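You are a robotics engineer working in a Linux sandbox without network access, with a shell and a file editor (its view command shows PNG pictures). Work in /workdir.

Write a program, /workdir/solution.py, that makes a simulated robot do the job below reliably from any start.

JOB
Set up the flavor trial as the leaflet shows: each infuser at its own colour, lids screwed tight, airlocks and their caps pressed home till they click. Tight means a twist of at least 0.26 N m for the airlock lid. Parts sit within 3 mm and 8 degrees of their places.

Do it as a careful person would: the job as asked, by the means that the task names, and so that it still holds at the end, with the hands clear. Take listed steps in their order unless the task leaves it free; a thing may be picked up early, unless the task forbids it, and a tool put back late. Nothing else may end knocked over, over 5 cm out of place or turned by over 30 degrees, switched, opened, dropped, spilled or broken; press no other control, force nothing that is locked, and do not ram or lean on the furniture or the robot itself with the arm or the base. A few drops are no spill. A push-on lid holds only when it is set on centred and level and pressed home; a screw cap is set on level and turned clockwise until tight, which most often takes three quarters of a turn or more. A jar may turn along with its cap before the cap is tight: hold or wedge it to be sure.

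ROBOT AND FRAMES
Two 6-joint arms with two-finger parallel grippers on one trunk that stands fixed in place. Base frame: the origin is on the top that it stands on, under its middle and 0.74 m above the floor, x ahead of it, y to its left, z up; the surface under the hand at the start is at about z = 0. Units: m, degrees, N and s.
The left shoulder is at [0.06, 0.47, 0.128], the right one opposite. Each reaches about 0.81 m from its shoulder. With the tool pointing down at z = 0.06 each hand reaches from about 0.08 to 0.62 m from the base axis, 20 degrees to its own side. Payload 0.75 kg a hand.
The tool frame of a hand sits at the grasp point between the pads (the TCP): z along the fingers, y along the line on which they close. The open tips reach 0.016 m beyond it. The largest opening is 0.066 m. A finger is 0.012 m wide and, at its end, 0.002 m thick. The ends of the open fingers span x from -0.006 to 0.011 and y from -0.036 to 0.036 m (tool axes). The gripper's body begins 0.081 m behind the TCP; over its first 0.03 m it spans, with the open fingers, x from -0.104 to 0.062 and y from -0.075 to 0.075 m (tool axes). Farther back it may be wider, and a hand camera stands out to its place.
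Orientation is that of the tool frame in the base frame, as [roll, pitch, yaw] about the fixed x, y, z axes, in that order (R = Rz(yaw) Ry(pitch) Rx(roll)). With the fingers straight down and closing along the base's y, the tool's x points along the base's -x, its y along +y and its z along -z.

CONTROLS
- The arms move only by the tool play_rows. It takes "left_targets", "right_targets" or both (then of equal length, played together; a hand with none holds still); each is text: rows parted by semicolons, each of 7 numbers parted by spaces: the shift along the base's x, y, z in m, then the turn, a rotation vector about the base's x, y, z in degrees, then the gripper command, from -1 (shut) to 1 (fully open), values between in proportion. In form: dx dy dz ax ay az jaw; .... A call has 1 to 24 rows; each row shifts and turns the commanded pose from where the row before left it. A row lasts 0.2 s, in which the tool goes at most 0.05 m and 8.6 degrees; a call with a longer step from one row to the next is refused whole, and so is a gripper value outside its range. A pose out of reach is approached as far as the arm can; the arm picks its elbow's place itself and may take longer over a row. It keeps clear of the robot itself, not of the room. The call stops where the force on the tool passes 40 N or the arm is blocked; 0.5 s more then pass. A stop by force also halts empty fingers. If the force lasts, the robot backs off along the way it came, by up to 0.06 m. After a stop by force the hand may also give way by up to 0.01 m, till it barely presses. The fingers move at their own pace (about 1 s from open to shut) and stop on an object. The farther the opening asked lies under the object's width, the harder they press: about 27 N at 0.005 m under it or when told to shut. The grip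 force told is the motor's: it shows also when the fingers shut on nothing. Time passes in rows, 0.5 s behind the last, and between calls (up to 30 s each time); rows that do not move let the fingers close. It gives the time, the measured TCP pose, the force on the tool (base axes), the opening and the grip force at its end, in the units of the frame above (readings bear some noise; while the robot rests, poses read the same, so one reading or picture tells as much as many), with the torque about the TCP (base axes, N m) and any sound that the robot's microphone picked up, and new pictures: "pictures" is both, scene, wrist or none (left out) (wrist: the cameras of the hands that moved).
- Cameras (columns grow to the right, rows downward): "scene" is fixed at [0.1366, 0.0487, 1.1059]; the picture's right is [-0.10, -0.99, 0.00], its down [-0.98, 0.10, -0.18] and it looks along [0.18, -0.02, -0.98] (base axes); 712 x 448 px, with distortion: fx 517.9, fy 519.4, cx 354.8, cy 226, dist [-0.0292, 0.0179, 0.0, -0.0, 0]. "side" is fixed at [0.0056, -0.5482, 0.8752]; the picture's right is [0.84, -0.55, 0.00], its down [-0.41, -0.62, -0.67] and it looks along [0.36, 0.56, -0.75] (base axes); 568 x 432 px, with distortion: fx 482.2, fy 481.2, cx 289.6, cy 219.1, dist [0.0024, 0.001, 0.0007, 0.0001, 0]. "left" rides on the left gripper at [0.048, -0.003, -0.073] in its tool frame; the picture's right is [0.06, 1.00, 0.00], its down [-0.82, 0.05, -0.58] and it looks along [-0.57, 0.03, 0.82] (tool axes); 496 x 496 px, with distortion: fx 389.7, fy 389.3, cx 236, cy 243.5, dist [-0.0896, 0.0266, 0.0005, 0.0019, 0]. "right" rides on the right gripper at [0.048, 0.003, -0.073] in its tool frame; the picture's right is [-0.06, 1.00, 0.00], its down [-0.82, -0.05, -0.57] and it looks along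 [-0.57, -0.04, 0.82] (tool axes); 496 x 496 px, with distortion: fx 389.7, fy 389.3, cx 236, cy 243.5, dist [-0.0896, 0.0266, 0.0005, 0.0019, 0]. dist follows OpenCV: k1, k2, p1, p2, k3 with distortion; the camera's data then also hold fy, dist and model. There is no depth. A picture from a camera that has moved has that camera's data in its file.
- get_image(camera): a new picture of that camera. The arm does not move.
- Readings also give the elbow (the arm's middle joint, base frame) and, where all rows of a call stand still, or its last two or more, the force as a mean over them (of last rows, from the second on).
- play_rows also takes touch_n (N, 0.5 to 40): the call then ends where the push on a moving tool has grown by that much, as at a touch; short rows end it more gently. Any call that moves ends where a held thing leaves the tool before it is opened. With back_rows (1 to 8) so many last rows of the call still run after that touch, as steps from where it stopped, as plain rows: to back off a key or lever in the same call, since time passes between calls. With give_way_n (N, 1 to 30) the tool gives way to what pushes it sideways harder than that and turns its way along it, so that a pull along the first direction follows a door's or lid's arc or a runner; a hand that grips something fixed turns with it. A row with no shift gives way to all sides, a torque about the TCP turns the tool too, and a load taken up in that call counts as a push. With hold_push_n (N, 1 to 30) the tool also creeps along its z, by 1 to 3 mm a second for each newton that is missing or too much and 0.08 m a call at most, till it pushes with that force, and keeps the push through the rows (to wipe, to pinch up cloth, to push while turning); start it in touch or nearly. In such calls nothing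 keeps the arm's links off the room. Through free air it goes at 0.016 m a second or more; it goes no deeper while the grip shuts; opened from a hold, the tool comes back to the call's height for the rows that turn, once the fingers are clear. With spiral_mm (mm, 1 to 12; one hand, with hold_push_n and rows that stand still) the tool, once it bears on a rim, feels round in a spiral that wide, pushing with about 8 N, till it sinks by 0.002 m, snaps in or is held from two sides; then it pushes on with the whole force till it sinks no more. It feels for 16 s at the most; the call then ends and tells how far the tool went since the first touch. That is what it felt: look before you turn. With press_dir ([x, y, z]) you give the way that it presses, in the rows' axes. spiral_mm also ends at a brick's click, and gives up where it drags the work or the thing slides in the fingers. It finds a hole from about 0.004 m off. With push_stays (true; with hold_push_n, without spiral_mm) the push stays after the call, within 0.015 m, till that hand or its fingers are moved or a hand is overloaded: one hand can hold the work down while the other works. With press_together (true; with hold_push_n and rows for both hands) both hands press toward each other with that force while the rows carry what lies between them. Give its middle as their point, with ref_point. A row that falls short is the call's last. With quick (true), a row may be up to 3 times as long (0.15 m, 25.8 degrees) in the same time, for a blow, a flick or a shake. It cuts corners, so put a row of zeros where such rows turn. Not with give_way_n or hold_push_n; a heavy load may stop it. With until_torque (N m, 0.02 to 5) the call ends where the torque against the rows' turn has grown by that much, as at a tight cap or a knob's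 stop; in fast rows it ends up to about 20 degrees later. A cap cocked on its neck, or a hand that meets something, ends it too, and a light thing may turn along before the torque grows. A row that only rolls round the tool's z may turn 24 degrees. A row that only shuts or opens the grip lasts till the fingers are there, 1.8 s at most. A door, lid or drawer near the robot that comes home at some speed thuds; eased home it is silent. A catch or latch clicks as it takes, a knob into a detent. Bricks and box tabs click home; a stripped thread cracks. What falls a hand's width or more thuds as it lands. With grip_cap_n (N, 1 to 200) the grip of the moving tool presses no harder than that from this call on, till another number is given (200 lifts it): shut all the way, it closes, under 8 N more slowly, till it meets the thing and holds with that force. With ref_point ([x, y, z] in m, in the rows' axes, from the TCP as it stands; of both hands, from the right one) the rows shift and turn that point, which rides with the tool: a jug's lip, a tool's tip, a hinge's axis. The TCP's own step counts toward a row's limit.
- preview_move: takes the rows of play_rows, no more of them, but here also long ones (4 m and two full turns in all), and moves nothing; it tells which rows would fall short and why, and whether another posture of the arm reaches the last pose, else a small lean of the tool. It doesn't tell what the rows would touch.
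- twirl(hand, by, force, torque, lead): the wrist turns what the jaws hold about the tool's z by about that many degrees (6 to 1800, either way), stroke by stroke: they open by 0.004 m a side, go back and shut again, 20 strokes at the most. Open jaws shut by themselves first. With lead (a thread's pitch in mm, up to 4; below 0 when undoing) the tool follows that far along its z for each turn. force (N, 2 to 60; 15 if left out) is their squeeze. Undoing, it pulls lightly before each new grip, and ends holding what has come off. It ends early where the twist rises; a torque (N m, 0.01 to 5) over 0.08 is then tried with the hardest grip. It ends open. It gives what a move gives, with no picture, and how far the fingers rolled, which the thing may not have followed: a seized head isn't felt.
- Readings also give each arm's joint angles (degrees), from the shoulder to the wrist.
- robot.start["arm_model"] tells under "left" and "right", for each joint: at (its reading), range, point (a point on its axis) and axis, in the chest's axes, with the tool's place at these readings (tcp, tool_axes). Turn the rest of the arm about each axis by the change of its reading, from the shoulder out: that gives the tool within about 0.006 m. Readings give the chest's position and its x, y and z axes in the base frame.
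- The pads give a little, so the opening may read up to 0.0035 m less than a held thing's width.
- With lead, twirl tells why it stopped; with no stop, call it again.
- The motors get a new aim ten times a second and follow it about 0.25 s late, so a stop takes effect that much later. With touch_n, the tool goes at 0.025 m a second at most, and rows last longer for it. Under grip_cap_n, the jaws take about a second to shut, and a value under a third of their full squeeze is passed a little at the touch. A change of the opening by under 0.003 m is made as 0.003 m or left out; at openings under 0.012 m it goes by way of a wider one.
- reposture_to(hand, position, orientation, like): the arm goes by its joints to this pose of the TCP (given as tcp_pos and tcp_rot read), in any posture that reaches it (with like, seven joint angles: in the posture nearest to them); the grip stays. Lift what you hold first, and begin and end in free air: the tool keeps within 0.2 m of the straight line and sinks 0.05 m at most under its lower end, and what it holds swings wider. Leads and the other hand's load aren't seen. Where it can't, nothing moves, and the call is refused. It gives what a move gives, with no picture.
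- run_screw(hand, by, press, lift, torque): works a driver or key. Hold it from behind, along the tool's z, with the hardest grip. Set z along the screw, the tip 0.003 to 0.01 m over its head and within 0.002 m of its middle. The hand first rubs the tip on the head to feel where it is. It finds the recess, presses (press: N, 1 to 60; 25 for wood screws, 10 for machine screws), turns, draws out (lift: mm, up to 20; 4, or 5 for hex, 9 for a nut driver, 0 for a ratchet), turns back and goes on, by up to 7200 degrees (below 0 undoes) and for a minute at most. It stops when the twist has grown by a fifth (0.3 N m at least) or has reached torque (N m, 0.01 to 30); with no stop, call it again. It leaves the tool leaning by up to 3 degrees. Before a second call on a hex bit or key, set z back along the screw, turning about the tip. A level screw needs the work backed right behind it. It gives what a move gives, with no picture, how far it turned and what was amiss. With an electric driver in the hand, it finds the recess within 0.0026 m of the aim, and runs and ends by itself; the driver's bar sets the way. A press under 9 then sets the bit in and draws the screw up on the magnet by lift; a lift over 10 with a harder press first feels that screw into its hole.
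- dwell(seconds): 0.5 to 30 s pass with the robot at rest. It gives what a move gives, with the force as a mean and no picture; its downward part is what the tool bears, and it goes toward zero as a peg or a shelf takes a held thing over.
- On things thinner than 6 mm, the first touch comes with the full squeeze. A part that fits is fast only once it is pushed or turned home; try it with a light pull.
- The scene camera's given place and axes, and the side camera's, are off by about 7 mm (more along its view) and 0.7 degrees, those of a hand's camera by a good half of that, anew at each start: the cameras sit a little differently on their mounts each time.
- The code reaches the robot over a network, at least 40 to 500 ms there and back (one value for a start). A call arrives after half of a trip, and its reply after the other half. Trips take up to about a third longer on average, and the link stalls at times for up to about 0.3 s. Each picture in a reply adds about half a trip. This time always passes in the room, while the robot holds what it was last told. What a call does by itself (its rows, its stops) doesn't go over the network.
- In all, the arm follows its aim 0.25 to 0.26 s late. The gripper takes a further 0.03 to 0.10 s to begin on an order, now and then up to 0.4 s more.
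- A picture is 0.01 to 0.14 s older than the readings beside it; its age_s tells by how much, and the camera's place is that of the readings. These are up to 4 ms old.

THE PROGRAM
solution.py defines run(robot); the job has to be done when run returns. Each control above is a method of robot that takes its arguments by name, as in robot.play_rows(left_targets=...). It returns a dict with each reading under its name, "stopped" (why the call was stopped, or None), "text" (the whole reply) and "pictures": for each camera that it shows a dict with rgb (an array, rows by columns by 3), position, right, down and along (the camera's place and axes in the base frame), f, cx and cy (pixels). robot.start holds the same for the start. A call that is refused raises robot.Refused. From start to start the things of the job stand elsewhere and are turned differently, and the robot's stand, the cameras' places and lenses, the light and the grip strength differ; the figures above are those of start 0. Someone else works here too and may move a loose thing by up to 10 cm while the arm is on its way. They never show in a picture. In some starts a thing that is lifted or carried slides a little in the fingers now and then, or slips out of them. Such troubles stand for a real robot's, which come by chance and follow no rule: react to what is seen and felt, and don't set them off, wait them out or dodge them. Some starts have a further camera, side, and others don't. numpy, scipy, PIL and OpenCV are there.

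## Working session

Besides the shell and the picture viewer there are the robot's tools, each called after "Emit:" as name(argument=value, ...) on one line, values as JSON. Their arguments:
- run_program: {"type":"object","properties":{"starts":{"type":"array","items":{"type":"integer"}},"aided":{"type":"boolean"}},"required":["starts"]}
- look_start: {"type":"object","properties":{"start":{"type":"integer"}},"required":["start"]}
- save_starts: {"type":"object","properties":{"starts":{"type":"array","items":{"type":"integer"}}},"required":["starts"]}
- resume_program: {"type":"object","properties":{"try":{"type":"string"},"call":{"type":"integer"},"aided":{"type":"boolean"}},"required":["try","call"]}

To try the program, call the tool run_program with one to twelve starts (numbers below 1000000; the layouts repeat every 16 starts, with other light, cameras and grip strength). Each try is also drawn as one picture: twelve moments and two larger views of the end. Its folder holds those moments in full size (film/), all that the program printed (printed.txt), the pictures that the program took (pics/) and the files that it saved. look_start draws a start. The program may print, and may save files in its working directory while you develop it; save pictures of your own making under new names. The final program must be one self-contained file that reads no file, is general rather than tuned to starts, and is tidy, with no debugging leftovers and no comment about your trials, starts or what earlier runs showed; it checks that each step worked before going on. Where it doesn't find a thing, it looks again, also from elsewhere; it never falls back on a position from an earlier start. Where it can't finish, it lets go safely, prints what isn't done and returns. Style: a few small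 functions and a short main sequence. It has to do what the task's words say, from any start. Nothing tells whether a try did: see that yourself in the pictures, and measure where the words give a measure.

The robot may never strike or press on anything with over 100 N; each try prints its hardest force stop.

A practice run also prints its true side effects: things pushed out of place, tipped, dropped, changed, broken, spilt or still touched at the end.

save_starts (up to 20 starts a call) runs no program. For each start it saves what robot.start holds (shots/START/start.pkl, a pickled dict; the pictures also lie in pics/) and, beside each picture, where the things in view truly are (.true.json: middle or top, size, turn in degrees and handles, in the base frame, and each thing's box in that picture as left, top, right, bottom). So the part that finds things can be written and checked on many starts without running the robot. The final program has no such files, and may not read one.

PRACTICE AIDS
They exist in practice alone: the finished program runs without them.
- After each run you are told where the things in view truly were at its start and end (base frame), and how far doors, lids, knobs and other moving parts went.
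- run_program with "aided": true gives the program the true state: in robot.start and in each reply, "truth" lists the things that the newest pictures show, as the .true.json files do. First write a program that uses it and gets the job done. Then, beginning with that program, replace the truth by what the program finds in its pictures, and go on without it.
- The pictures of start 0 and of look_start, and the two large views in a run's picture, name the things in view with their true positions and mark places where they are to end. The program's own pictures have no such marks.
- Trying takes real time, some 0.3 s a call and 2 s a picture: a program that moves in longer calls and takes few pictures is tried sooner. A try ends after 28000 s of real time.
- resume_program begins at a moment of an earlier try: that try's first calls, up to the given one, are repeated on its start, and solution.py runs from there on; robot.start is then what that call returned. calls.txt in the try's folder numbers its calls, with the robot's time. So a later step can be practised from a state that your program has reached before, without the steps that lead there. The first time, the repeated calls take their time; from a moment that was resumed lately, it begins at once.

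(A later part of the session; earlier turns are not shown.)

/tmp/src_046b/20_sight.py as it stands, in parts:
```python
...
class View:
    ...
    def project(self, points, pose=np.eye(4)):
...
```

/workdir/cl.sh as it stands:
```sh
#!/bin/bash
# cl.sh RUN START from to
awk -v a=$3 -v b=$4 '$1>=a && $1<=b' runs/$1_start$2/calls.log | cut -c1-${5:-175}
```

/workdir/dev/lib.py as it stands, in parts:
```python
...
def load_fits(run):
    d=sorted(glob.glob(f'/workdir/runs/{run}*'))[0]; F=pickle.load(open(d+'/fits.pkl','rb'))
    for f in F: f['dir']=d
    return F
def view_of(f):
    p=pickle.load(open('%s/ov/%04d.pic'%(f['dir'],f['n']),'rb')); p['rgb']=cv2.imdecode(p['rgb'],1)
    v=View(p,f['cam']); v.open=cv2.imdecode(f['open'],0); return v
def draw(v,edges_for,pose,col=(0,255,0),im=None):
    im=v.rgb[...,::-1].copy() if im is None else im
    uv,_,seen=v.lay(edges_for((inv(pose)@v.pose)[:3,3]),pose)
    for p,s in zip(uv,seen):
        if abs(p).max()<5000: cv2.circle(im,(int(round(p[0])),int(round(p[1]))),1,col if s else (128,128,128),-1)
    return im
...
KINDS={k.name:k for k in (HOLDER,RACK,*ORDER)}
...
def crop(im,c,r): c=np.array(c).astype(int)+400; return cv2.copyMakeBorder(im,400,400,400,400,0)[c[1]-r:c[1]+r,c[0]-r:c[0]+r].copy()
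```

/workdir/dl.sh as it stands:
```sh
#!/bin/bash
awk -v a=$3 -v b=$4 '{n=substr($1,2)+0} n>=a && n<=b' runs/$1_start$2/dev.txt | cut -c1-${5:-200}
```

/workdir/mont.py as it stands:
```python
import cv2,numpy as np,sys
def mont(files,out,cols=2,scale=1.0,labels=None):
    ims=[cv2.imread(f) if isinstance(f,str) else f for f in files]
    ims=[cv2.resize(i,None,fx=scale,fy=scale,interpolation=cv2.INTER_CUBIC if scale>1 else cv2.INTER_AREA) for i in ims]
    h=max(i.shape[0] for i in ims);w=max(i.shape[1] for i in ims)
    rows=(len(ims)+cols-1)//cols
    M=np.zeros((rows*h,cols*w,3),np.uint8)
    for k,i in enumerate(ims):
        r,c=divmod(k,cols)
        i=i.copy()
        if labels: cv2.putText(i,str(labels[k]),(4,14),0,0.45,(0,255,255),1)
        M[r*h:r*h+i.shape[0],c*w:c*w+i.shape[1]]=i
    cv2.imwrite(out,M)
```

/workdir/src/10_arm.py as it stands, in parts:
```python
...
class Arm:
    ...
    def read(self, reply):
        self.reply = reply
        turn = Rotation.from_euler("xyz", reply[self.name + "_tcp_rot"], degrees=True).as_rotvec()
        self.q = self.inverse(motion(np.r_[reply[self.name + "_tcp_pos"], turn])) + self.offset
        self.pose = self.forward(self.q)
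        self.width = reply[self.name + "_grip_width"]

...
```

View /workdir/v/a.png

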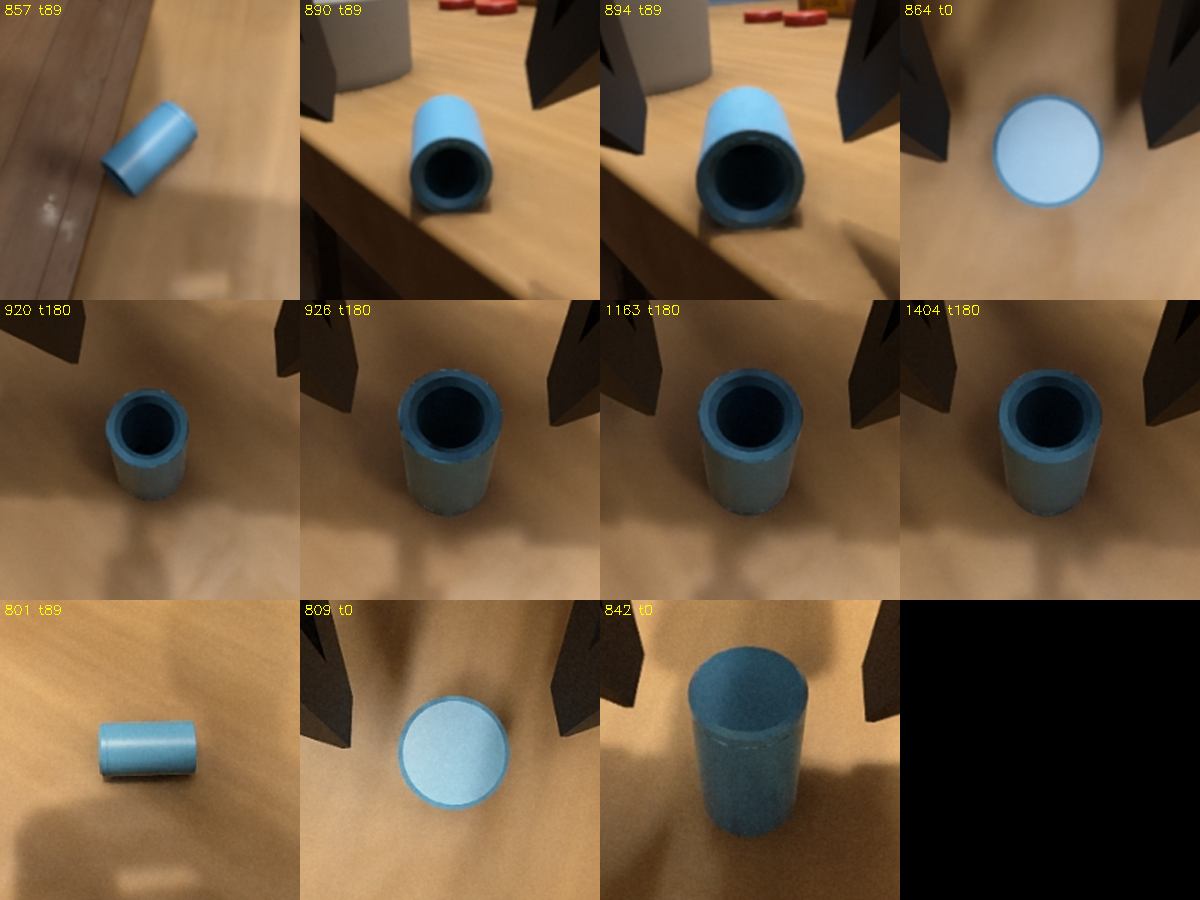

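```bash
cd /workdir && for s in 115 118 123; do echo == $s; awk '/DROPPED airlock cap/{f=1} f' runs/049_start$s/dev.txt | grep -v "holder\|genexpr\|lower\|see_held\|see_place\|===\|reach_in\|press\|HEARD" | cut -c1-140 | head -$((s==115?44:26)); done
```

```text
== 115
[1025] DROPPED airlock cap [172.9 -54.1 161.9]
[1025] !!! MISHAP dropped on purpose
[1033] spot -> airlock cap 0.97 [180. -62.]
[1033] spot -> airlock cap 0.55 [180.7 -60.6] fallen
[1037]   fit inspect cap 0.64/1.00 moved [ 0.1 -0.2 -0.6] tilt 180.0
[1037] pick_up airlock cap right slot 1 tilt -130 head 30 open 58 cost 16.9 turn False at [178.  -60.7   3.4]
[1044]   fit examine cap 0.63/1.00 moved [ 2.7 -3.6  2.3] tilt 179.9
[1048]   fit examine cap 0.56/1.00 moved [-0.   0.1  1.1] tilt 179.9
[1048]   fit examine cap 0.69/1.00 moved [-0.8 -0.2  0.3] tilt 0.4
[1048] !!! MISHAP the airlock cap does not lie as it seemed
[1054] pick_up airlock cap right slot 1 tilt -12 head -170 open 58 cost 2.1 turn True at [179.9 -64.5   7. ]
[1058]   fit examine cap 0.67/1.00 moved [-2.5  0.5 -3. ] tilt 0.3
[1062]   fit examine cap 0.70/1.00 moved [ 1.1 -0.1  2.9] tilt 0.3
[1062]   fit examine cap 0.51/1.00 moved [ 0.2  0.  -0.6] tilt 179.7
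[1064] pick_up -> airlock cap right slot 1 tilt -12 head -170 open 58 cost 1.5 turn True at [178.5 -64.1   7. ] F [-0.7  1.1  3. ] Mz -0.06 
[1256] !!! MISHAP the airlock cap does not go in
[1256] set_down airlock cap
[1270] pick_up airlock cap right slot 1 tilt -12 head 80 open 58 cost 2.2 turn True at [140.  -60.    5.6]
[1274]   fit examine cap 0.71/1.00 moved [-0.9  4.  -1.5] tilt 0.0
[1280]   fit examine cap 0.73/1.00 moved [ 0.6 -1.   3.4] tilt 0.0
[1280]   fit examine cap 0.64/1.00 moved [ 0.4  0.6 -1.9] tilt 180.0
[1282] pick_up -> airlock cap right slot 1 tilt -12 head 80 open 58 cost 2.1 turn True at [139.7 -57.    7.5] F [1.2 2.9 5.4] Mz 0.02 w 41.0
[1300]   fit check_seat cap 0.85/1.00 moved [-1.7  3.7 -2. ] tilt 1.4
[1300]   fit check_seat cap 0.87/1.00 moved [-1.5  3.8 -6.3] tilt 4.5
[1303]   fit check_seat cap 0.59/1.00 moved [ 1.7 -0.1  1.2] tilt 0.5
[1303]   fit check_seat cap 0.75/1.00 moved [-0.8  3.3  2.6] tilt 13.0
[1303] !!! MISHAP the airlock cap sits askew
[1309] pick_up airlock cap left slot 1 tilt 12 head -71 open 58 cost 2.0 turn True at [270.2  -7.6 179.3]
[1313]   fit examine cap 0.35/1.00 moved [ 1.4 -3.3 -2.5] tilt 13.0
[1313] !!! MISHAP the airlock cap is not where it was
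[1320] spot -> airlock cap 0.00 [ 448. -414.]
[1320] spot -> airlock cap 0.00 [ 454.4 -520. ] fallen
[1320] spot -> airlock cap 0.38 [ 392. -402.]
[1320] spot -> airlock cap 0.82 [ 385.4 -471.6] fallen
[1324]   fit inspect cap 0.22/1.00 moved [-0.   0.  -0.1] tilt 89.1
[1327]   fit inspect cap 0.55/1.00 moved [-0.3  0.1 -0. ] tilt 85.5
[1327] pick_up airlock cap right slot 1 tilt -42 head -88 open 58 cost 1.9 turn True at [ 374.3 -406.3   21.1]
[1330]   fit examine cap 0.17/0.98 moved [20.2  0.4 -0. ] tilt 86.0
[1330] !!! MISHAP the airlock cap is not where it was
[1337] spot -> airlock cap 0.00 [ 394. -442.]
[1337] spot -> airlock cap 0.00 [ 372.4 -540. ] fallen
[1337] spot -> airlock cap 0.34 [ 398. -398.]
[1337] spot -> airlock cap 0.61 [ 360.  -469.6] fallen
[1341]   fit inspect cap 0.43/1.00 moved [-0.4  0.9  0.7] tilt 77.0
== 118
[1162] DROPPED airlock cap [284.3 -29.3 213.8]
[1162] !!! MISHAP dropped on purpose
[1170] spot -> airlock cap 0.97 [272.  18.]
[1170] spot -> airlock cap 0.56 [280.2   8.2] fallen
[1174]   fit inspect cap 0.65/1.00 moved [ 0.1 -0.2 -0.5] tilt 180.0
[1174] pick_up airlock cap left slot 2 tilt -130 head 30 open 58 cost 15.5 turn False at [269.   19.    3.6]
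[1177]   fit examine cap 0.66/1.00 moved [ 0.5 -1.5  3.5] tilt 179.9
[1181]   fit examine cap 0.62/1.00 moved [-0.7 -0.3  0.6] tilt 179.9
[1181]   fit examine cap 0.72/1.00 moved [-0.1  0.1  0.1] tilt 0.3
[1181] !!! MISHAP the airlock cap does not lie as it seemed
[1187] pick_up airlock cap right slot 2 tilt 12 head 60 open 58 cost 2.0 turn True at [268.7  17.3   7.9]
[1191]   fit examine cap 0.67/1.00 moved [ 1.7  0.4 -3.3] tilt 0.3
[1195]   fit examine cap 0.61/1.00 moved [ 0.2 -0.   1. ] tilt 0.3
[1195]   fit examine cap 0.52/1.00 moved [-0.7 -0.4  1.4] tilt 179.8
[1197] pick_up -> airlock cap right slot 2 tilt 12 head 60 open 58 cost 1.1 turn True at [270.7  17.7   5.7] F [-1.8 -5.2  3.3] Mz -0.05 w 4
[1383] !!! MISHAP the airlock cap does not go in
[1383] set_down airlock cap
[1397] pick_up airlock cap right slot 2 tilt -12 head 80 open 58 cost 2.2 turn True at [180.   -0.    5.6]
[1401]   fit examine cap 0.69/1.00 moved [-1.4  2.6 -1.1] tilt 0.0
[1404]   fit examine cap 0.68/1.00 moved [ 0.3 -1.2  3.4] tilt 0.0
[1404]   fit examine cap 0.58/1.00 moved [ 0.2  0.5 -1.7] tilt 179.9
[1407] pick_up -> airlock cap right slot 2 tilt -12 head 80 open 58 cost 1.9 turn True at [178.8   1.4   8. ] F [-0.2  0.8  1.6] Mz -0.02 w 
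[1595] !!! MISHAP the airlock cap does not go in
[1595] set_down airlock cap
[1608] pick_up airlock cap right slot 2 tilt -12 head 110 open 58 cost 2.3 turn True at [240.   -0.    5.6]
[1612]   fit examine cap 0.80/1.00 moved [ 0.4  3.  -6.4] tilt 0.0
== 123
```

```bash
cd /workdir && grep "DROP" runs/049_start123/dev.txt | cut -c1-100; grep -n "cap" runs/049_start123/dev.txt | grep -v "genexpr\|see_" | cut -c1-130 | sed -n '7,30p'; cat > dev/zoom.py <<'E'
exec(open('/workdir/dev/lib.py').read())
# zoom.py RUN kind radius s:n,s:n [cols] [draw]
ims=[];lab=[];FF={}
for sn in sys.argv[4].split(','):
    s,n=sn.split(':'); n=int(n); F=FF.setdefault(s,None) or load_fits(sys.argv[1]+'_start'+s); FF[s]=F
    G=[f for f in F if f['n']==n and sys.argv[2] in (f['kind'] or '')]; f=max(G,key=lambda f:f['match']); v=view_of(f); k=KINDS[f['kind']]
    c=v.project([[0,0,k.height/2]],f['pose'])[0]
    im=draw(v,k.edges,f['pose']) if len(sys.argv)>6 else v.rgb[...,::-1]
    ims.append(cv2.resize(crop(im,c,int(sys.argv[3]))[::-1,::-1],(300,300),interpolation=cv2.INTER_CUBIC)); lab.append(sn)
mont(ims,'v/a.png',cols=int(sys.argv[5]) if len(sys.argv)>5 else 4,labels=lab)
E
python3 dev/zoom.py 049 cap 130 115:1037,115:1044,115:1048,115:1062,115:1280,115:1300,115:1303,115:1313,118:1174,118:1181,118:1404,118:1612
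```

```text
[113] DROP PLAN [('thermometer', 0), ('jar', 1), ('airlock body', 1)]
[196] DROPPED jar [383.5 306.6 115.3]
[681] DROPPED airlock body [109.9  31.2 105.1]
[1109] DROPPED thermometer [ 316.2 -131.6  320.9]
64:[70]   fit refine cap 0.75/0.95 moved [-1.9  2.   0.8] tilt 0.0
363:[671]   fit refine cap 0.70/0.51 moved [ 2.1  2.3 -0.5] tilt 0.0
364:[671]   fit refine cap 0.78/0.63 moved [ 2.  -0.6 -1. ] tilt 0.0
367:[676]   fit refine cap 0.67/0.41 moved [0.3 0.2 0.4] tilt 0.1
368:[676]   fit refine cap 0.75/0.60 moved [ 0.5 -1.   0.5] tilt 0.1
386:[693]   fit refine cap 0.78/1.00 moved [-1.4  0.3 -0.7] tilt 0.1
387:[693]   fit refine cap 0.74/1.00 moved [3.  2.9 0.4] tilt 0.0 | err [7.  1.9 0.1] tilt 0
390:[696]   fit refine cap 0.74/0.79 moved [ 1.8 -0.6  0.7] tilt 0.2
393:[700]   fit refine cap 0.73/0.60 moved [ 0.4  0.1 -0.2] tilt 0.3
486:[873] === advance airlock cap t 1347
487:[873] pick_up airlock cap right slot 2 tilt 0 head -40 open 58 cost 1.3 turn True at [110.6 -57.6   5.9]
488:[880]   fit examine cap 0.61/1.00 moved [-1.5  0.2 -0.8] tilt 0.1
489:[884]   fit examine cap 0.58/1.00 moved [-0.9  0.6  2. ] tilt 0.1
490:[884]   fit examine cap 0.36/1.00 moved [ 0.3 -0.3 -1.6] tilt 179.9
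492:[886] pick_up -> airlock cap right slot 2 tilt -0 head -40 open 58 cost 0.5 turn True at [108.2 -56.8   7.2] F [ 0.2 -1.2  4.4
503:[912] !!! MISHAP the airlock cap does not go in
505:[912] set_down airlock cap
511:[925] === advance airlock cap t 1428
512:[925] pick_up airlock cap left slot 0 tilt 0 head 50 open 58 cost 1.3 turn True at [143.  122.9   6.1]
513:[929]   fit examine cap 0.73/1.00 moved [1.  1.2 0.3] tilt 0.1 | err [7.9 3.1 0.4] tilt 0
514:[932]   fit examine cap 0.67/1.00 moved [-0.2  0.9 -0.4] tilt 0.2 | err [ 7.7  4.  -0. ] tilt 0
515:[932]   fit examine cap 0.42/1.00 moved [-0.1 -0.4 -0.8] tilt 179.7 | err [ 7.6  3.6 -0.8] tilt 0
517:[934] pick_up -> airlock cap left slot 0 tilt 0 head 50 open 58 cost 0.3 turn True at [143.7 125.    6. ] F [0.4 2.3 2.8] Mz -
528:[962] !!! MISHAP the airlock cap does not go in
```

View /workdir/v/a.png

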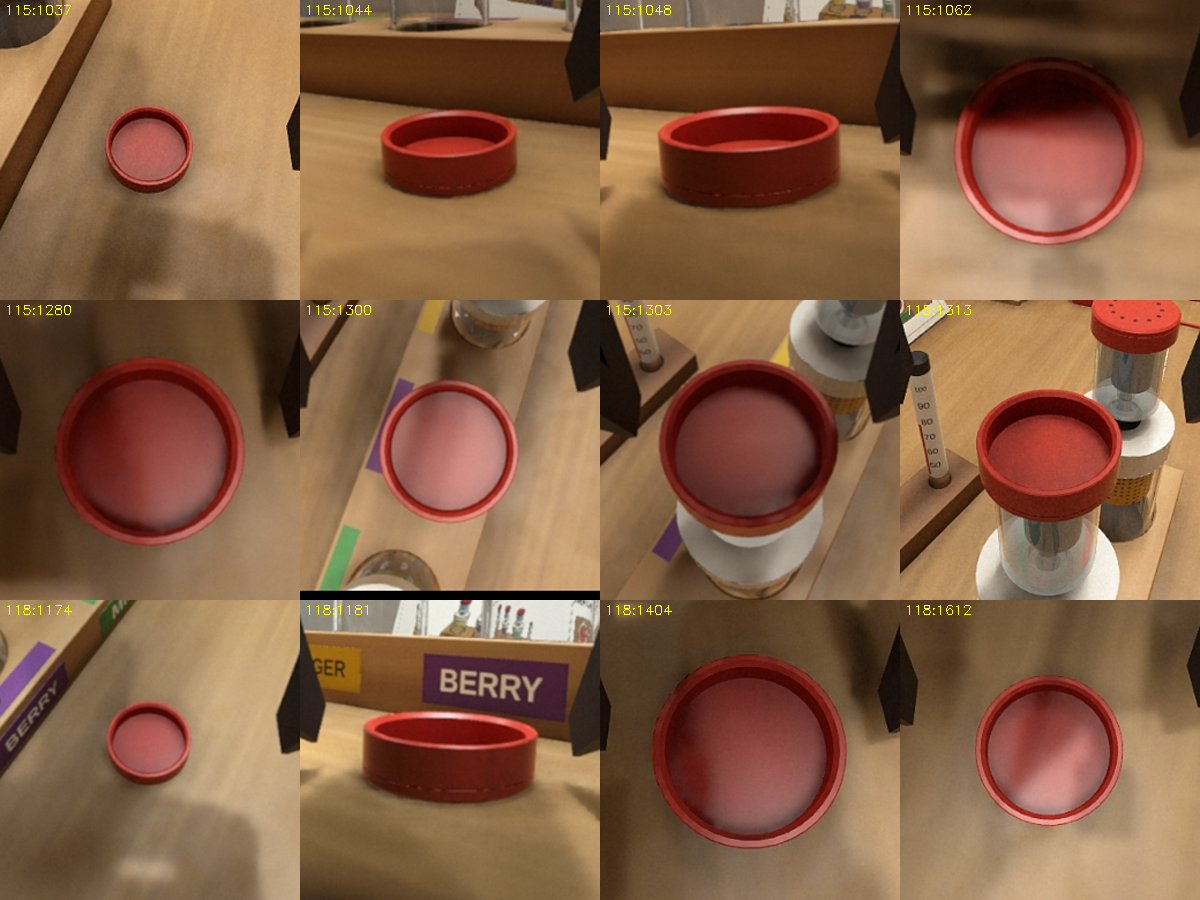

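```bash
cd /workdir && ./dl.sh 049 123 886 1075 200 | grep -v "holder\|press\|HEARD\|examine" | cut -c1-200 | head -56; ./cl.sh 049 123 897 912 140
```

```text
[886] pick_up -> airlock cap right slot 2 tilt -0 head -40 open 58 cost 0.5 turn True at [108.2 -56.8   7.2] F [ 0.2 -1.2  4.4] Mz -0.12 w 41.3 g 18 grasp off [2.2 0.  9. ]
[889]   fit see_held cap 0.70/0.78 moved [ 0.7 -0.7 -1.8] tilt 2.2
[889]   fit see_place body 0.49/0.85 moved [0.6 0.7 0.1] tilt 0.4
[889]   fit see_place body 0.66/0.92 moved [0. 0. 0.] tilt 0.3
[898] lower -> None s(0.5,-1.3,2.0) s(1.2,1.0,0.4) s(-0.2,0.1,-0.8) 176(-0.9,0.7,-0.1|4) 173(-1.1,0.8,0.6|6) 169(-1.3,0.8,1.2|6) 166(-1.1,1.2,3.8|10) 162(-1.3,1.0,6.9|14)
[899]   fit see_held cap 0.64/0.76 moved [ 0.4 -0.5  1.8] tilt 7.3
[901]   fit see_held cap 0.68/0.78 moved [ 0.7 -0.6  1.1] tilt 8.2
[909] lower -> None s(-0.7,-0.5,1.4) s(0.1,0.2,0.6) 176(0.1,1.2,1.7|2) 173(-0.1,0.9,0.8|3) 169(-0.2,1.6,3.1|10) 166(-0.5,1.8,3.9|10) 162(-1.3,1.6,7.3|12)
[910]   fit see_held cap 0.77/0.71 moved [-0.9  0.8  3.3] tilt 5.6
[912]   fit see_held cap 0.77/0.71 moved [-0.9  0.9  3.4] tilt 6.0
[912] !!! MISHAP the airlock cap does not go in
[912] === recover
[912] set_down airlock cap
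[915]   fit see_held cap 0.78/0.67 moved [ 0.  -0.  -0.2] tilt 2.1
[925] === advance airlock cap t 1428
[925] pick_up airlock cap left slot 0 tilt 0 head 50 open 58 cost 1.3 turn True at [143.  122.9   6.1]
[933] reach_in -> [ 0.2 -0.4  0.2] F [ 1.1 -2.3  3.5] Mz -0.03 w 57.8 g 0
[934] pick_up -> airlock cap left slot 0 tilt 0 head 50 open 58 cost 0.3 turn True at [143.7 125.    6. ] F [0.4 2.3 2.8] Mz -0.03 w 41.3 g 18 grasp off [3. 0. 9.]
[937]   fit see_held cap 0.75/0.75 moved [0.3 0.8 0.2] tilt 2.0 | err [7.9 1.4 0.9] tilt 1
[937]   fit see_place body 0.48/0.88 moved [0.4 1.6 1.4] tilt 0.4 | err [7.4 0.1 1.4] tilt 0
[937]   fit see_place body 0.62/0.95 moved [-0.1  0.   0.5] tilt 0.4 | err [7.3 0.1 1.9] tilt 0
[947] lower -> None s(0.3,-0.6,0.6) s(1.1,-0.0,1.1) s(0.5,-0.3,-1.7) s(0.4,-0.3,0.4) 176(-0.4,0.1,0.3|4) 173(-1.3,-0.3,0.6|6) 169(-1.2,-0.7,2.1|8) 166(-1.3,-1.2,3.8|10) 162(-0.9,-1.7,6.5|13)
[948]   fit see_held cap 0.55/0.77 moved [-0.2  0.5  1.5] tilt 5.8 | err [6.8 1.8 0.5] tilt 16
[950]   fit see_held cap 0.57/0.79 moved [-0.2  0.3  1.5] tilt 7.6 | err [ 7.   1.2 -0.2] tilt 16
[959] lower -> None s(0.5,0.3,1.3) s(-0.0,-0.9,1.6) s(0.8,0.9,0.8) s(0.2,0.1,0.4) 176(-0.8,0.7,-0.1|4) 173(-0.5,0.2,0.4|4) 169(0.1,-0.7,1.9|7) 166(-0.1,-0.9,4.1|12)
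[960]   fit see_held cap 0.72/0.78 moved [-0.8 -0.3  1.2] tilt 5.7 | err [6.4 1.8 1.3] tilt 15
[962]   fit see_held cap 0.70/0.78 moved [-0.8 -0.3  1.3] tilt 5.8 | err [7.  1.5 1.5] tilt 15
[962] !!! MISHAP the airlock cap does not go in
[962] === recover
[962] set_down airlock cap
[965]   fit see_held cap 0.81/0.76 moved [-0.4 -0.2  0.2] tilt 5.3 | err [7.5 2.2 2. ] tilt 10
[975] === advance airlock cap t 1505
[975] pick_up airlock cap left slot 1 tilt 12 head -60 open 58 cost 2.4 turn True at [185.2  20.3   5.3]
[985] reach_in -> [ 0.5 -0.1 -0.4] F [ 0.6 -0.1  3.4] Mz -0.03 w 58.1 g 0
[986] pick_up -> airlock cap left slot 1 tilt 12 head -60 open 58 cost 0.9 turn True at [183.1  22.2   6.9] F [0.1 1.5 4.3] Mz 0.00 w 40.6 g 19 grasp off [ 2.3  0.  10.4]
[989]   fit see_held cap 0.67/0.72 moved [ 0.9 -1.  -2.2] tilt 2.1
[989]   fit see_place body 0.50/0.79 moved [1.5 1.6 1.8] tilt 0.5 | err [ 6.  -0.   1.2] tilt 0
[989]   fit see_place body 0.63/0.96 moved [0.  0.1 0.4] tilt 0.4 | err [6.  0.1 1.6] tilt 0
[996] lower -> None s(2.2,0.9,0.7) s(0.4,0.1,0.2) 176(0.3,-0.6,0.7|4) 173(0.0,-0.2,-0.1|4) 169(0.0,-0.1,-0.2|3) 166(-0.2,-0.2,0.7|4)
[997]   fit see_held cap 0.67/0.72 moved [ 0.2 -0.  -0.2] tilt 0.4
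[1001]   fit check_seat cap 0.71/1.00 moved [ 0.1 -1.  -1. ] tilt 0.6
[1001]   fit check_seat cap 0.75/1.00 moved [-0.2 -0.8 -4.7] tilt 2.8
[1001] === advance airlock cap t 1547
[1004]   fit check_seat cap 0.68/1.00 moved [2.4 1.  0.3] tilt 1.0
[1004]   fit check_seat cap 0.70/1.00 moved [ 2.2  1.2 -3.6] tilt 3.9
[1014] === advance airlock cap t 1561
[1014] pick_up airlock cap left slot 0 tilt 12 head -60 open 58 cost 1.4 turn True at [160.  120.    5.6]
[1022] reach_in -> [ 1.1 -0.6 -0.9] F [-0.6 -2.5  3.8] Mz 0.01 w 57.8 g 0
[1023] pick_up -> airlock cap left slot 0 tilt 12 head -60 open 58 cost 0.6 turn True at [159.7 117.8   6.1] F [-0.3 -1.1  5.6] Mz 0.05 w 40.6 g 18 grasp off [ 1.7  0.  10.5]
[1026]   fit see_held cap 0.61/0.72 moved [ 0.7 -0.4 -0.8] tilt 2.5 | err [ 8.1 -1.   0.6] tilt 0
[1026]   fit see_place body 0.48/0.80 moved [0.5 0.8 1.9] tilt 0.3 | err [ 6.7 -0.7  1.8] tilt 0
[1026]   fit see_place body 0.58/0.92 moved [0.  0.2 0.7] tilt 0.2 | err [ 6.7 -0.5  2.5] tilt 0
[1034] lower -> None s(1.3,1.3,1.5) s(-0.3,-0.7,1.5) s(-0.2,-0.4,-0.5) 176(-0.5,-0.4,-1.1|4) 173(-0.4,-0.7,-0.4|5) 169(-0.7,0.1,-0.4|3) 166(-0.5,-0.4,0.6|5)
[1035]   fit see_held cap 0.67/0.67 moved [ 0.3  0.1 -0. ] tilt 0.5 | err [ 7.3 -0.4 -1. ] tilt 3
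[1039]   fit check_seat cap 0.72/1.00 moved [-0.2 -0.7 -1.2] tilt 0.5 | err [ 7.6 -1.5 -0.7] tilt 0
[1039]   fit check_seat cap 0.74/1.00 moved [-0.4 -0.4 -4.6] tilt 2.2 | err [ 7.4 -1.2 -0.2] tilt 0
897 r lower<feel_in [281.6 -84.3 189.6] F [ 3.3  5.4 10.5] w 41.3 bel[281, -82, 154]/0/-135 inf[281, -84, 82]/0/-150 jar[281, -83, 55]/0/151
898 r lower<feel_in [281.4 -84.5 189.2] F [ 1.9  3.9 13.6] w 41.3 bel[280, -82, 154]/0/-135 inf[281, -84, 82]/0/-150 jar[281, -83, 55]/0/151
900 r feel_in<put_in [282.2 -85.5 196. ] F [-5.9 -7.8 -5.1] w 41.3 bel[281, -83, 154]/0/-135 inf[281, -84, 83]/0/-150 jar[281, -84, 56]/0/15
902 r line_up<lower [285.2 -86.9 202.4] F [ 6.1 10.8  2.6] w 41.3 bel[281, -82, 154]/0/-135 inf[281, -84, 82]/0/-150 jar[281, -83, 56]/0/151
903 r settle<line_up [282.3 -85.7 200.2] F [-2.1 -4.2 -1.2] w 41.3 bel[281, -82, 154]/0/-135 inf[281, -84, 82]/0/-150 jar[281, -83, 56]/0/15
904 r settle<line_up [283.1 -85.  199.4] F [-0.8 -1.4  0. ] w 41.3 bel[281, -82, 154]/0/-135 inf[281, -84, 82]/0/-150 jar[281, -83, 56]/0/15
905 r lower<feel_in [283.1 -84.  197. ] F [0.7 0.5 2.5] w 41.3 bel[281, -82, 154]/0/-135 inf[281, -84, 82]/0/-150 jar[281, -83, 56]/0/151
906 r lower<feel_in [282.9 -84.3 192.6] F [1.4 1.8 3.2] w 41.3 bel[281, -82, 154]/0/-135 inf[281, -84, 82]/0/-150 jar[281, -83, 56]/0/151
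907 r lower<feel_in [282.8 -83.6 191.4] F [ 3.4  4.7 10.1] w 41.3 bel[281, -82, 154]/0/-135 inf[281, -84, 82]/0/-150 jar[281, -83, 56]/0/151
908 r lower<feel_in [282.5 -83.3 188.7] F [2.4 2.1 9.9] w 41.3 bel[281, -81, 154]/0/-135 inf[281, -83, 83]/0/-150 jar[281, -83, 56]/0/152
909 r lower<feel_in [281.7 -83.6 188.6] F [ 2.8  2.4 12.4] w 41.3 bel[281, -82, 154]/0/-135 inf[281, -84, 82]/0/-150 jar[281, -83, 56]/0/152
911 r feel_in<put_in [282.8 -84.6 196.1] F [-6.3 -8.  -3.9] w 41.3 bel[281, -82, 154]/0/-135 inf[281, -84, 83]/0/-150 jar[281, -83, 56]/0/15
```

```bash
cd /workdir && for s in 117 120 124 125 115; do echo == $s $(grep "DROPPED" runs/049_start$s/dev.txt | cut -c1-60); done; awk '/DROPPED lid/{f=1} f' runs/049_start124/dev.txt | grep -v "holder\|genexpr\|===" | cut -c1-150 | head -16; echo; awk '/DROPPED thermo/{f=1} f' runs/049_start120/dev.txt | grep -v "holder\|genexpr\|===\|refine" | cut -c1-170 | head -40; echo;  awk '/DROPPED thermo/{f=1} f' runs/049_start123/dev.txt | grep -v "holder\|genexpr\|===\|refine" | cut -c1-170 | head -16
```

```text
== 117 [283] DROPPED infuser [409.3 118. 172.9]
== 120 [214] DROPPED infuser [502.4 344.2 103.4] [329] DROPPED lid [ 378.9 -269.1 114.7] [1133] DROPPED thermometer [ 406.4 -111. 315.2]
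== 124 [262] DROPPED infuser [362. 187.3 147.2] [549] DROPPED lid [158.9 -57.4 80.6]
== 125 [127] DROPPED jar [455.3 164.3 136.8] [608] DROPPED airlock body [233.4 77.8 151.4] [1268] DROPPED thermometer [ 433.7 -129.3 170.3]
== 115 [154] DROPPED jar [386.6 150.2 194.2] [252] DROPPED infuser [229.3 300.5 135.8] [1025] DROPPED airlock cap [172.9 -54.1 161.9]
[549] DROPPED lid [158.9 -57.4  80.6]
[549] !!! MISHAP dropped on purpose
[557] spot -> lid 0.57 [534. 324.]
[557] spot -> lid 0.62 [516.6 303.8] fallen
[560]   fit inspect lid 0.34/1.00 moved [ 0.2  0.3 -0.5] tilt 83.9
[563]   fit inspect lid 0.24/1.00 moved [ 0.  -0.2  0.6] tilt 97.6
[563] spot -> lid 0.32 [116. -66.]
[563] spot -> lid 0.54 [110.8 -66.3] fallen
[569]   fit inspect lid 0.51/1.00 moved [ 1.3 -0.1  2. ] tilt 0.1 | err [ 2.3  0.3 -5.2] tilt 15
[569]   fit refine cap 0.79/0.76 moved [-0.6 -2.9 -0.7] tilt 0.0 | err [ 2.4 -0.9 -1. ] tilt 0
[569]   fit refine cap 0.17/0.41 moved [-2.2  6.8  0.3] tilt 0.0
[569] pick_up lid left slot 0 tilt 0 head -12 open 66 cost 1.5 turn True at [117.3 -69.7  12.8]
[576]   fit examine lid 0.27/1.00 moved [ 2.7  0.1 -1.8] tilt 0.1 | err [ 4.9  0.4 -7. ] tilt 15
[576] !!! MISHAP the lid is not where it was
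[583] spot -> lid 0.14 [514. 340.]
[583] spot -> lid 0.31 [102.9 -66.5] fallen

[1133] DROPPED thermometer [ 406.4 -111.   315.2]
[1133] !!! MISHAP dropped on purpose
[1143]   fit find_thermometer thermometer 0.01/1.00 moved [ 0.1  1.  -0.2] tilt 0.5
[1143]   fit find_thermometer thermometer 0.03/1.00 moved [ 2.2 -0.2  0.2] tilt 0.5
[1147] spot -> thermometer 0.03 [ 547.9 -153.5] fallen
[1147] spot -> thermometer 0.19 [712.  65.] fallen
[1151] spot -> thermometer 0.69 [ 712.6 -301.5] fallen
[1157]   fit inspect thermometer 0.46/1.00 moved [0.3 0.1 0.3] tilt 87.0
[1157] pick_up thermometer right slot 3 tilt 130 head -4 open 23 cost 188.7 turn False at [ 679.5 -247.4    8.3]
[1160]   fit examine thermometer 0.41/0.50 moved [ 7.9 16.7  2.2] tilt 83.4
[1163]   fit examine thermometer 0.29/0.71 moved [12.5 -7.   2.2] tilt 82.5
[1169]   fit examine thermometer 0.33/0.57 moved [-0.6  0.2 -0.4] tilt 84.8
[1169]   fit examine thermometer 0.44/0.37 moved [ 0.  -0.   0.1] tilt 95.1
[1169] !!! MISHAP the thermometer does not lie as it seemed
[1178]   fit find_thermometer thermometer 0.01/1.00 moved [ 0.4  1.7 -0.3] tilt 0.5
[1178]   fit find_thermometer thermometer 0.02/1.00 moved [ 2.4 -0.4  0.2] tilt 0.6
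[1182] spot -> thermometer 0.31 [ 676.6 -296.7] fallen
[1185]   fit inspect thermometer 0.43/1.00 moved [1.1 0.3 0.9] tilt 85.1
[1185] pick_up thermometer right slot 3 tilt 130 head -3 open 23 cost 287.8 turn False at [ 708.5 -235.     9.1]
[1188]   fit examine thermometer 0.40/0.50 moved [-0.  10.7  1. ] tilt 83.2
[1191]   fit examine thermometer 0.42/0.34 moved [ 1.6 19.7  2.9] tilt 80.1
[1191] !!! MISHAP the thermometer is not where it was
[1194]    TEXT ['right hand out of reach, approached as far as the arm can: row 4 (row 4: the arm is stretched; short by 0.015 m and 0.0 degrees)']
[1196]    FELL SHORT park [387.9 461.9 -30.7]
[1202]   fit find_thermometer thermometer 0.01/1.00 moved [ 0.4  1.3 -0.2] tilt 0.3
[1202]   fit find_thermometer thermometer 0.03/1.00 moved [ 2.4 -0.3  0.2] tilt 0.6
[1206] spot -> thermometer 0.69 [ 672.6 -218.7] fallen
[1209]   fit inspect thermometer 0.57/1.00 moved [-0.4 -0.1  0.7] tilt 90.4
[1209] pick_up thermometer right slot 3 tilt -90 head 92 open 23 cost 408.4 turn False at [ 666.6 -153.8    8.7]
[1212]   fit examine thermometer 0.54/1.00 moved [-6.4  3.2  5.7] tilt 92.6
[1216]   fit examine thermometer 0.53/1.00 moved [-1.5 -0.9  1.6] tilt 93.4
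[1216]   fit examine thermometer 0.44/1.00 moved [ 0.1  1.6 -0. ] tilt 86.0
[1218] !!! MISHAP the hand has met something
[1224] pick_up thermometer right slot 3 tilt 90 head -83 open 23 cost 367.0 turn True at [ 658.7 -151.5   16. ]
[1228]   fit examine thermometer 0.47/0.48 moved [ 3.7  8.9 -0.6] tilt 93.5
[1231]   fit examine thermometer 0.50/0.55 moved [ 0.8 -0.9 -1.9] tilt 92.7
[1235]   fit examine thermometer 0.51/0.55 moved [ 0.4  1.7 -0.1] tilt 91.5
[1235]   fit examine thermometer 0.39/0.42 moved [-0.4 -0.1  1.3] tilt 87.2
[1236]    STOPPED stopped in row 4 (right hand): the force on the tool passed its limit at 40 N (the readings are from after the stop); the commanded pose is now the me
[1236] !!! MISHAP the hand has met something

[1109] DROPPED thermometer [ 316.2 -131.6  320.9]
[1109] !!! MISHAP dropped on purpose
[1120]   fit find_thermometer thermometer 0.03/1.00 moved [-3.9 -0.7 -0.4] tilt 0.8
[1120]   fit find_thermometer thermometer 0.02/1.00 moved [ 0.3 -2.  -0.4] tilt 0.3
[1124] spot -> thermometer 0.61 [ 367.4 -134.7] fallen
[1128]   fit inspect thermometer 0.55/1.00 moved [ 0.   0.1 -0. ] tilt 91.2 | err [ 4.8 -2.   0. ] tilt 90
[1128] pick_up thermometer left slot 3 tilt -70 head -94 open 23 cost 40.5 turn False at [373.8 -68.    7. ]
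[1135]   fit examine thermometer 0.64/1.00 moved [0.2 3.1 0.7] tilt 86.7 | err [5.  1.  0.7] tilt 90
[1142]   fit examine thermometer 0.63/1.00 moved [-0.9 -4.1 -1.6] tilt 83.8 | err [ 4.1 -3.1 -0.9] tilt 90
[1147]   fit examine thermometer 0.62/1.00 moved [0.7 0.1 0.3] tilt 83.0 | err [ 4.8 -3.  -0.7] tilt 90
[1147]   fit examine thermometer 0.55/1.00 moved [-0.1 -2.2  0.8] tilt 92.7 | err [ 4.7 -5.3  0.2] tilt 90
[1148] !!! MISHAP the hand has met something
[1154] pick_up thermometer right slot 3 tilt 90 head 82 open 23 cost 35.1 turn True at [373.8 -69.    6.3]
[1158]   fit examine thermometer 0.61/0.54 moved [-0.9 -1.4 -1.1] tilt 86.0 | err [ 3.9 -4.4 -1.8] tilt 90
[1163]   fit examine thermometer 0.67/0.54 moved [0.8 0.8 0.2] tilt 87.2 | err [ 4.7 -3.7 -1.6] tilt 90
[1163]   fit examine thermometer 0.66/0.40 moved [ 0.2 -0.  -1.2] tilt 91.7 | err [ 4.9 -3.7 -2.9] tilt 90
```

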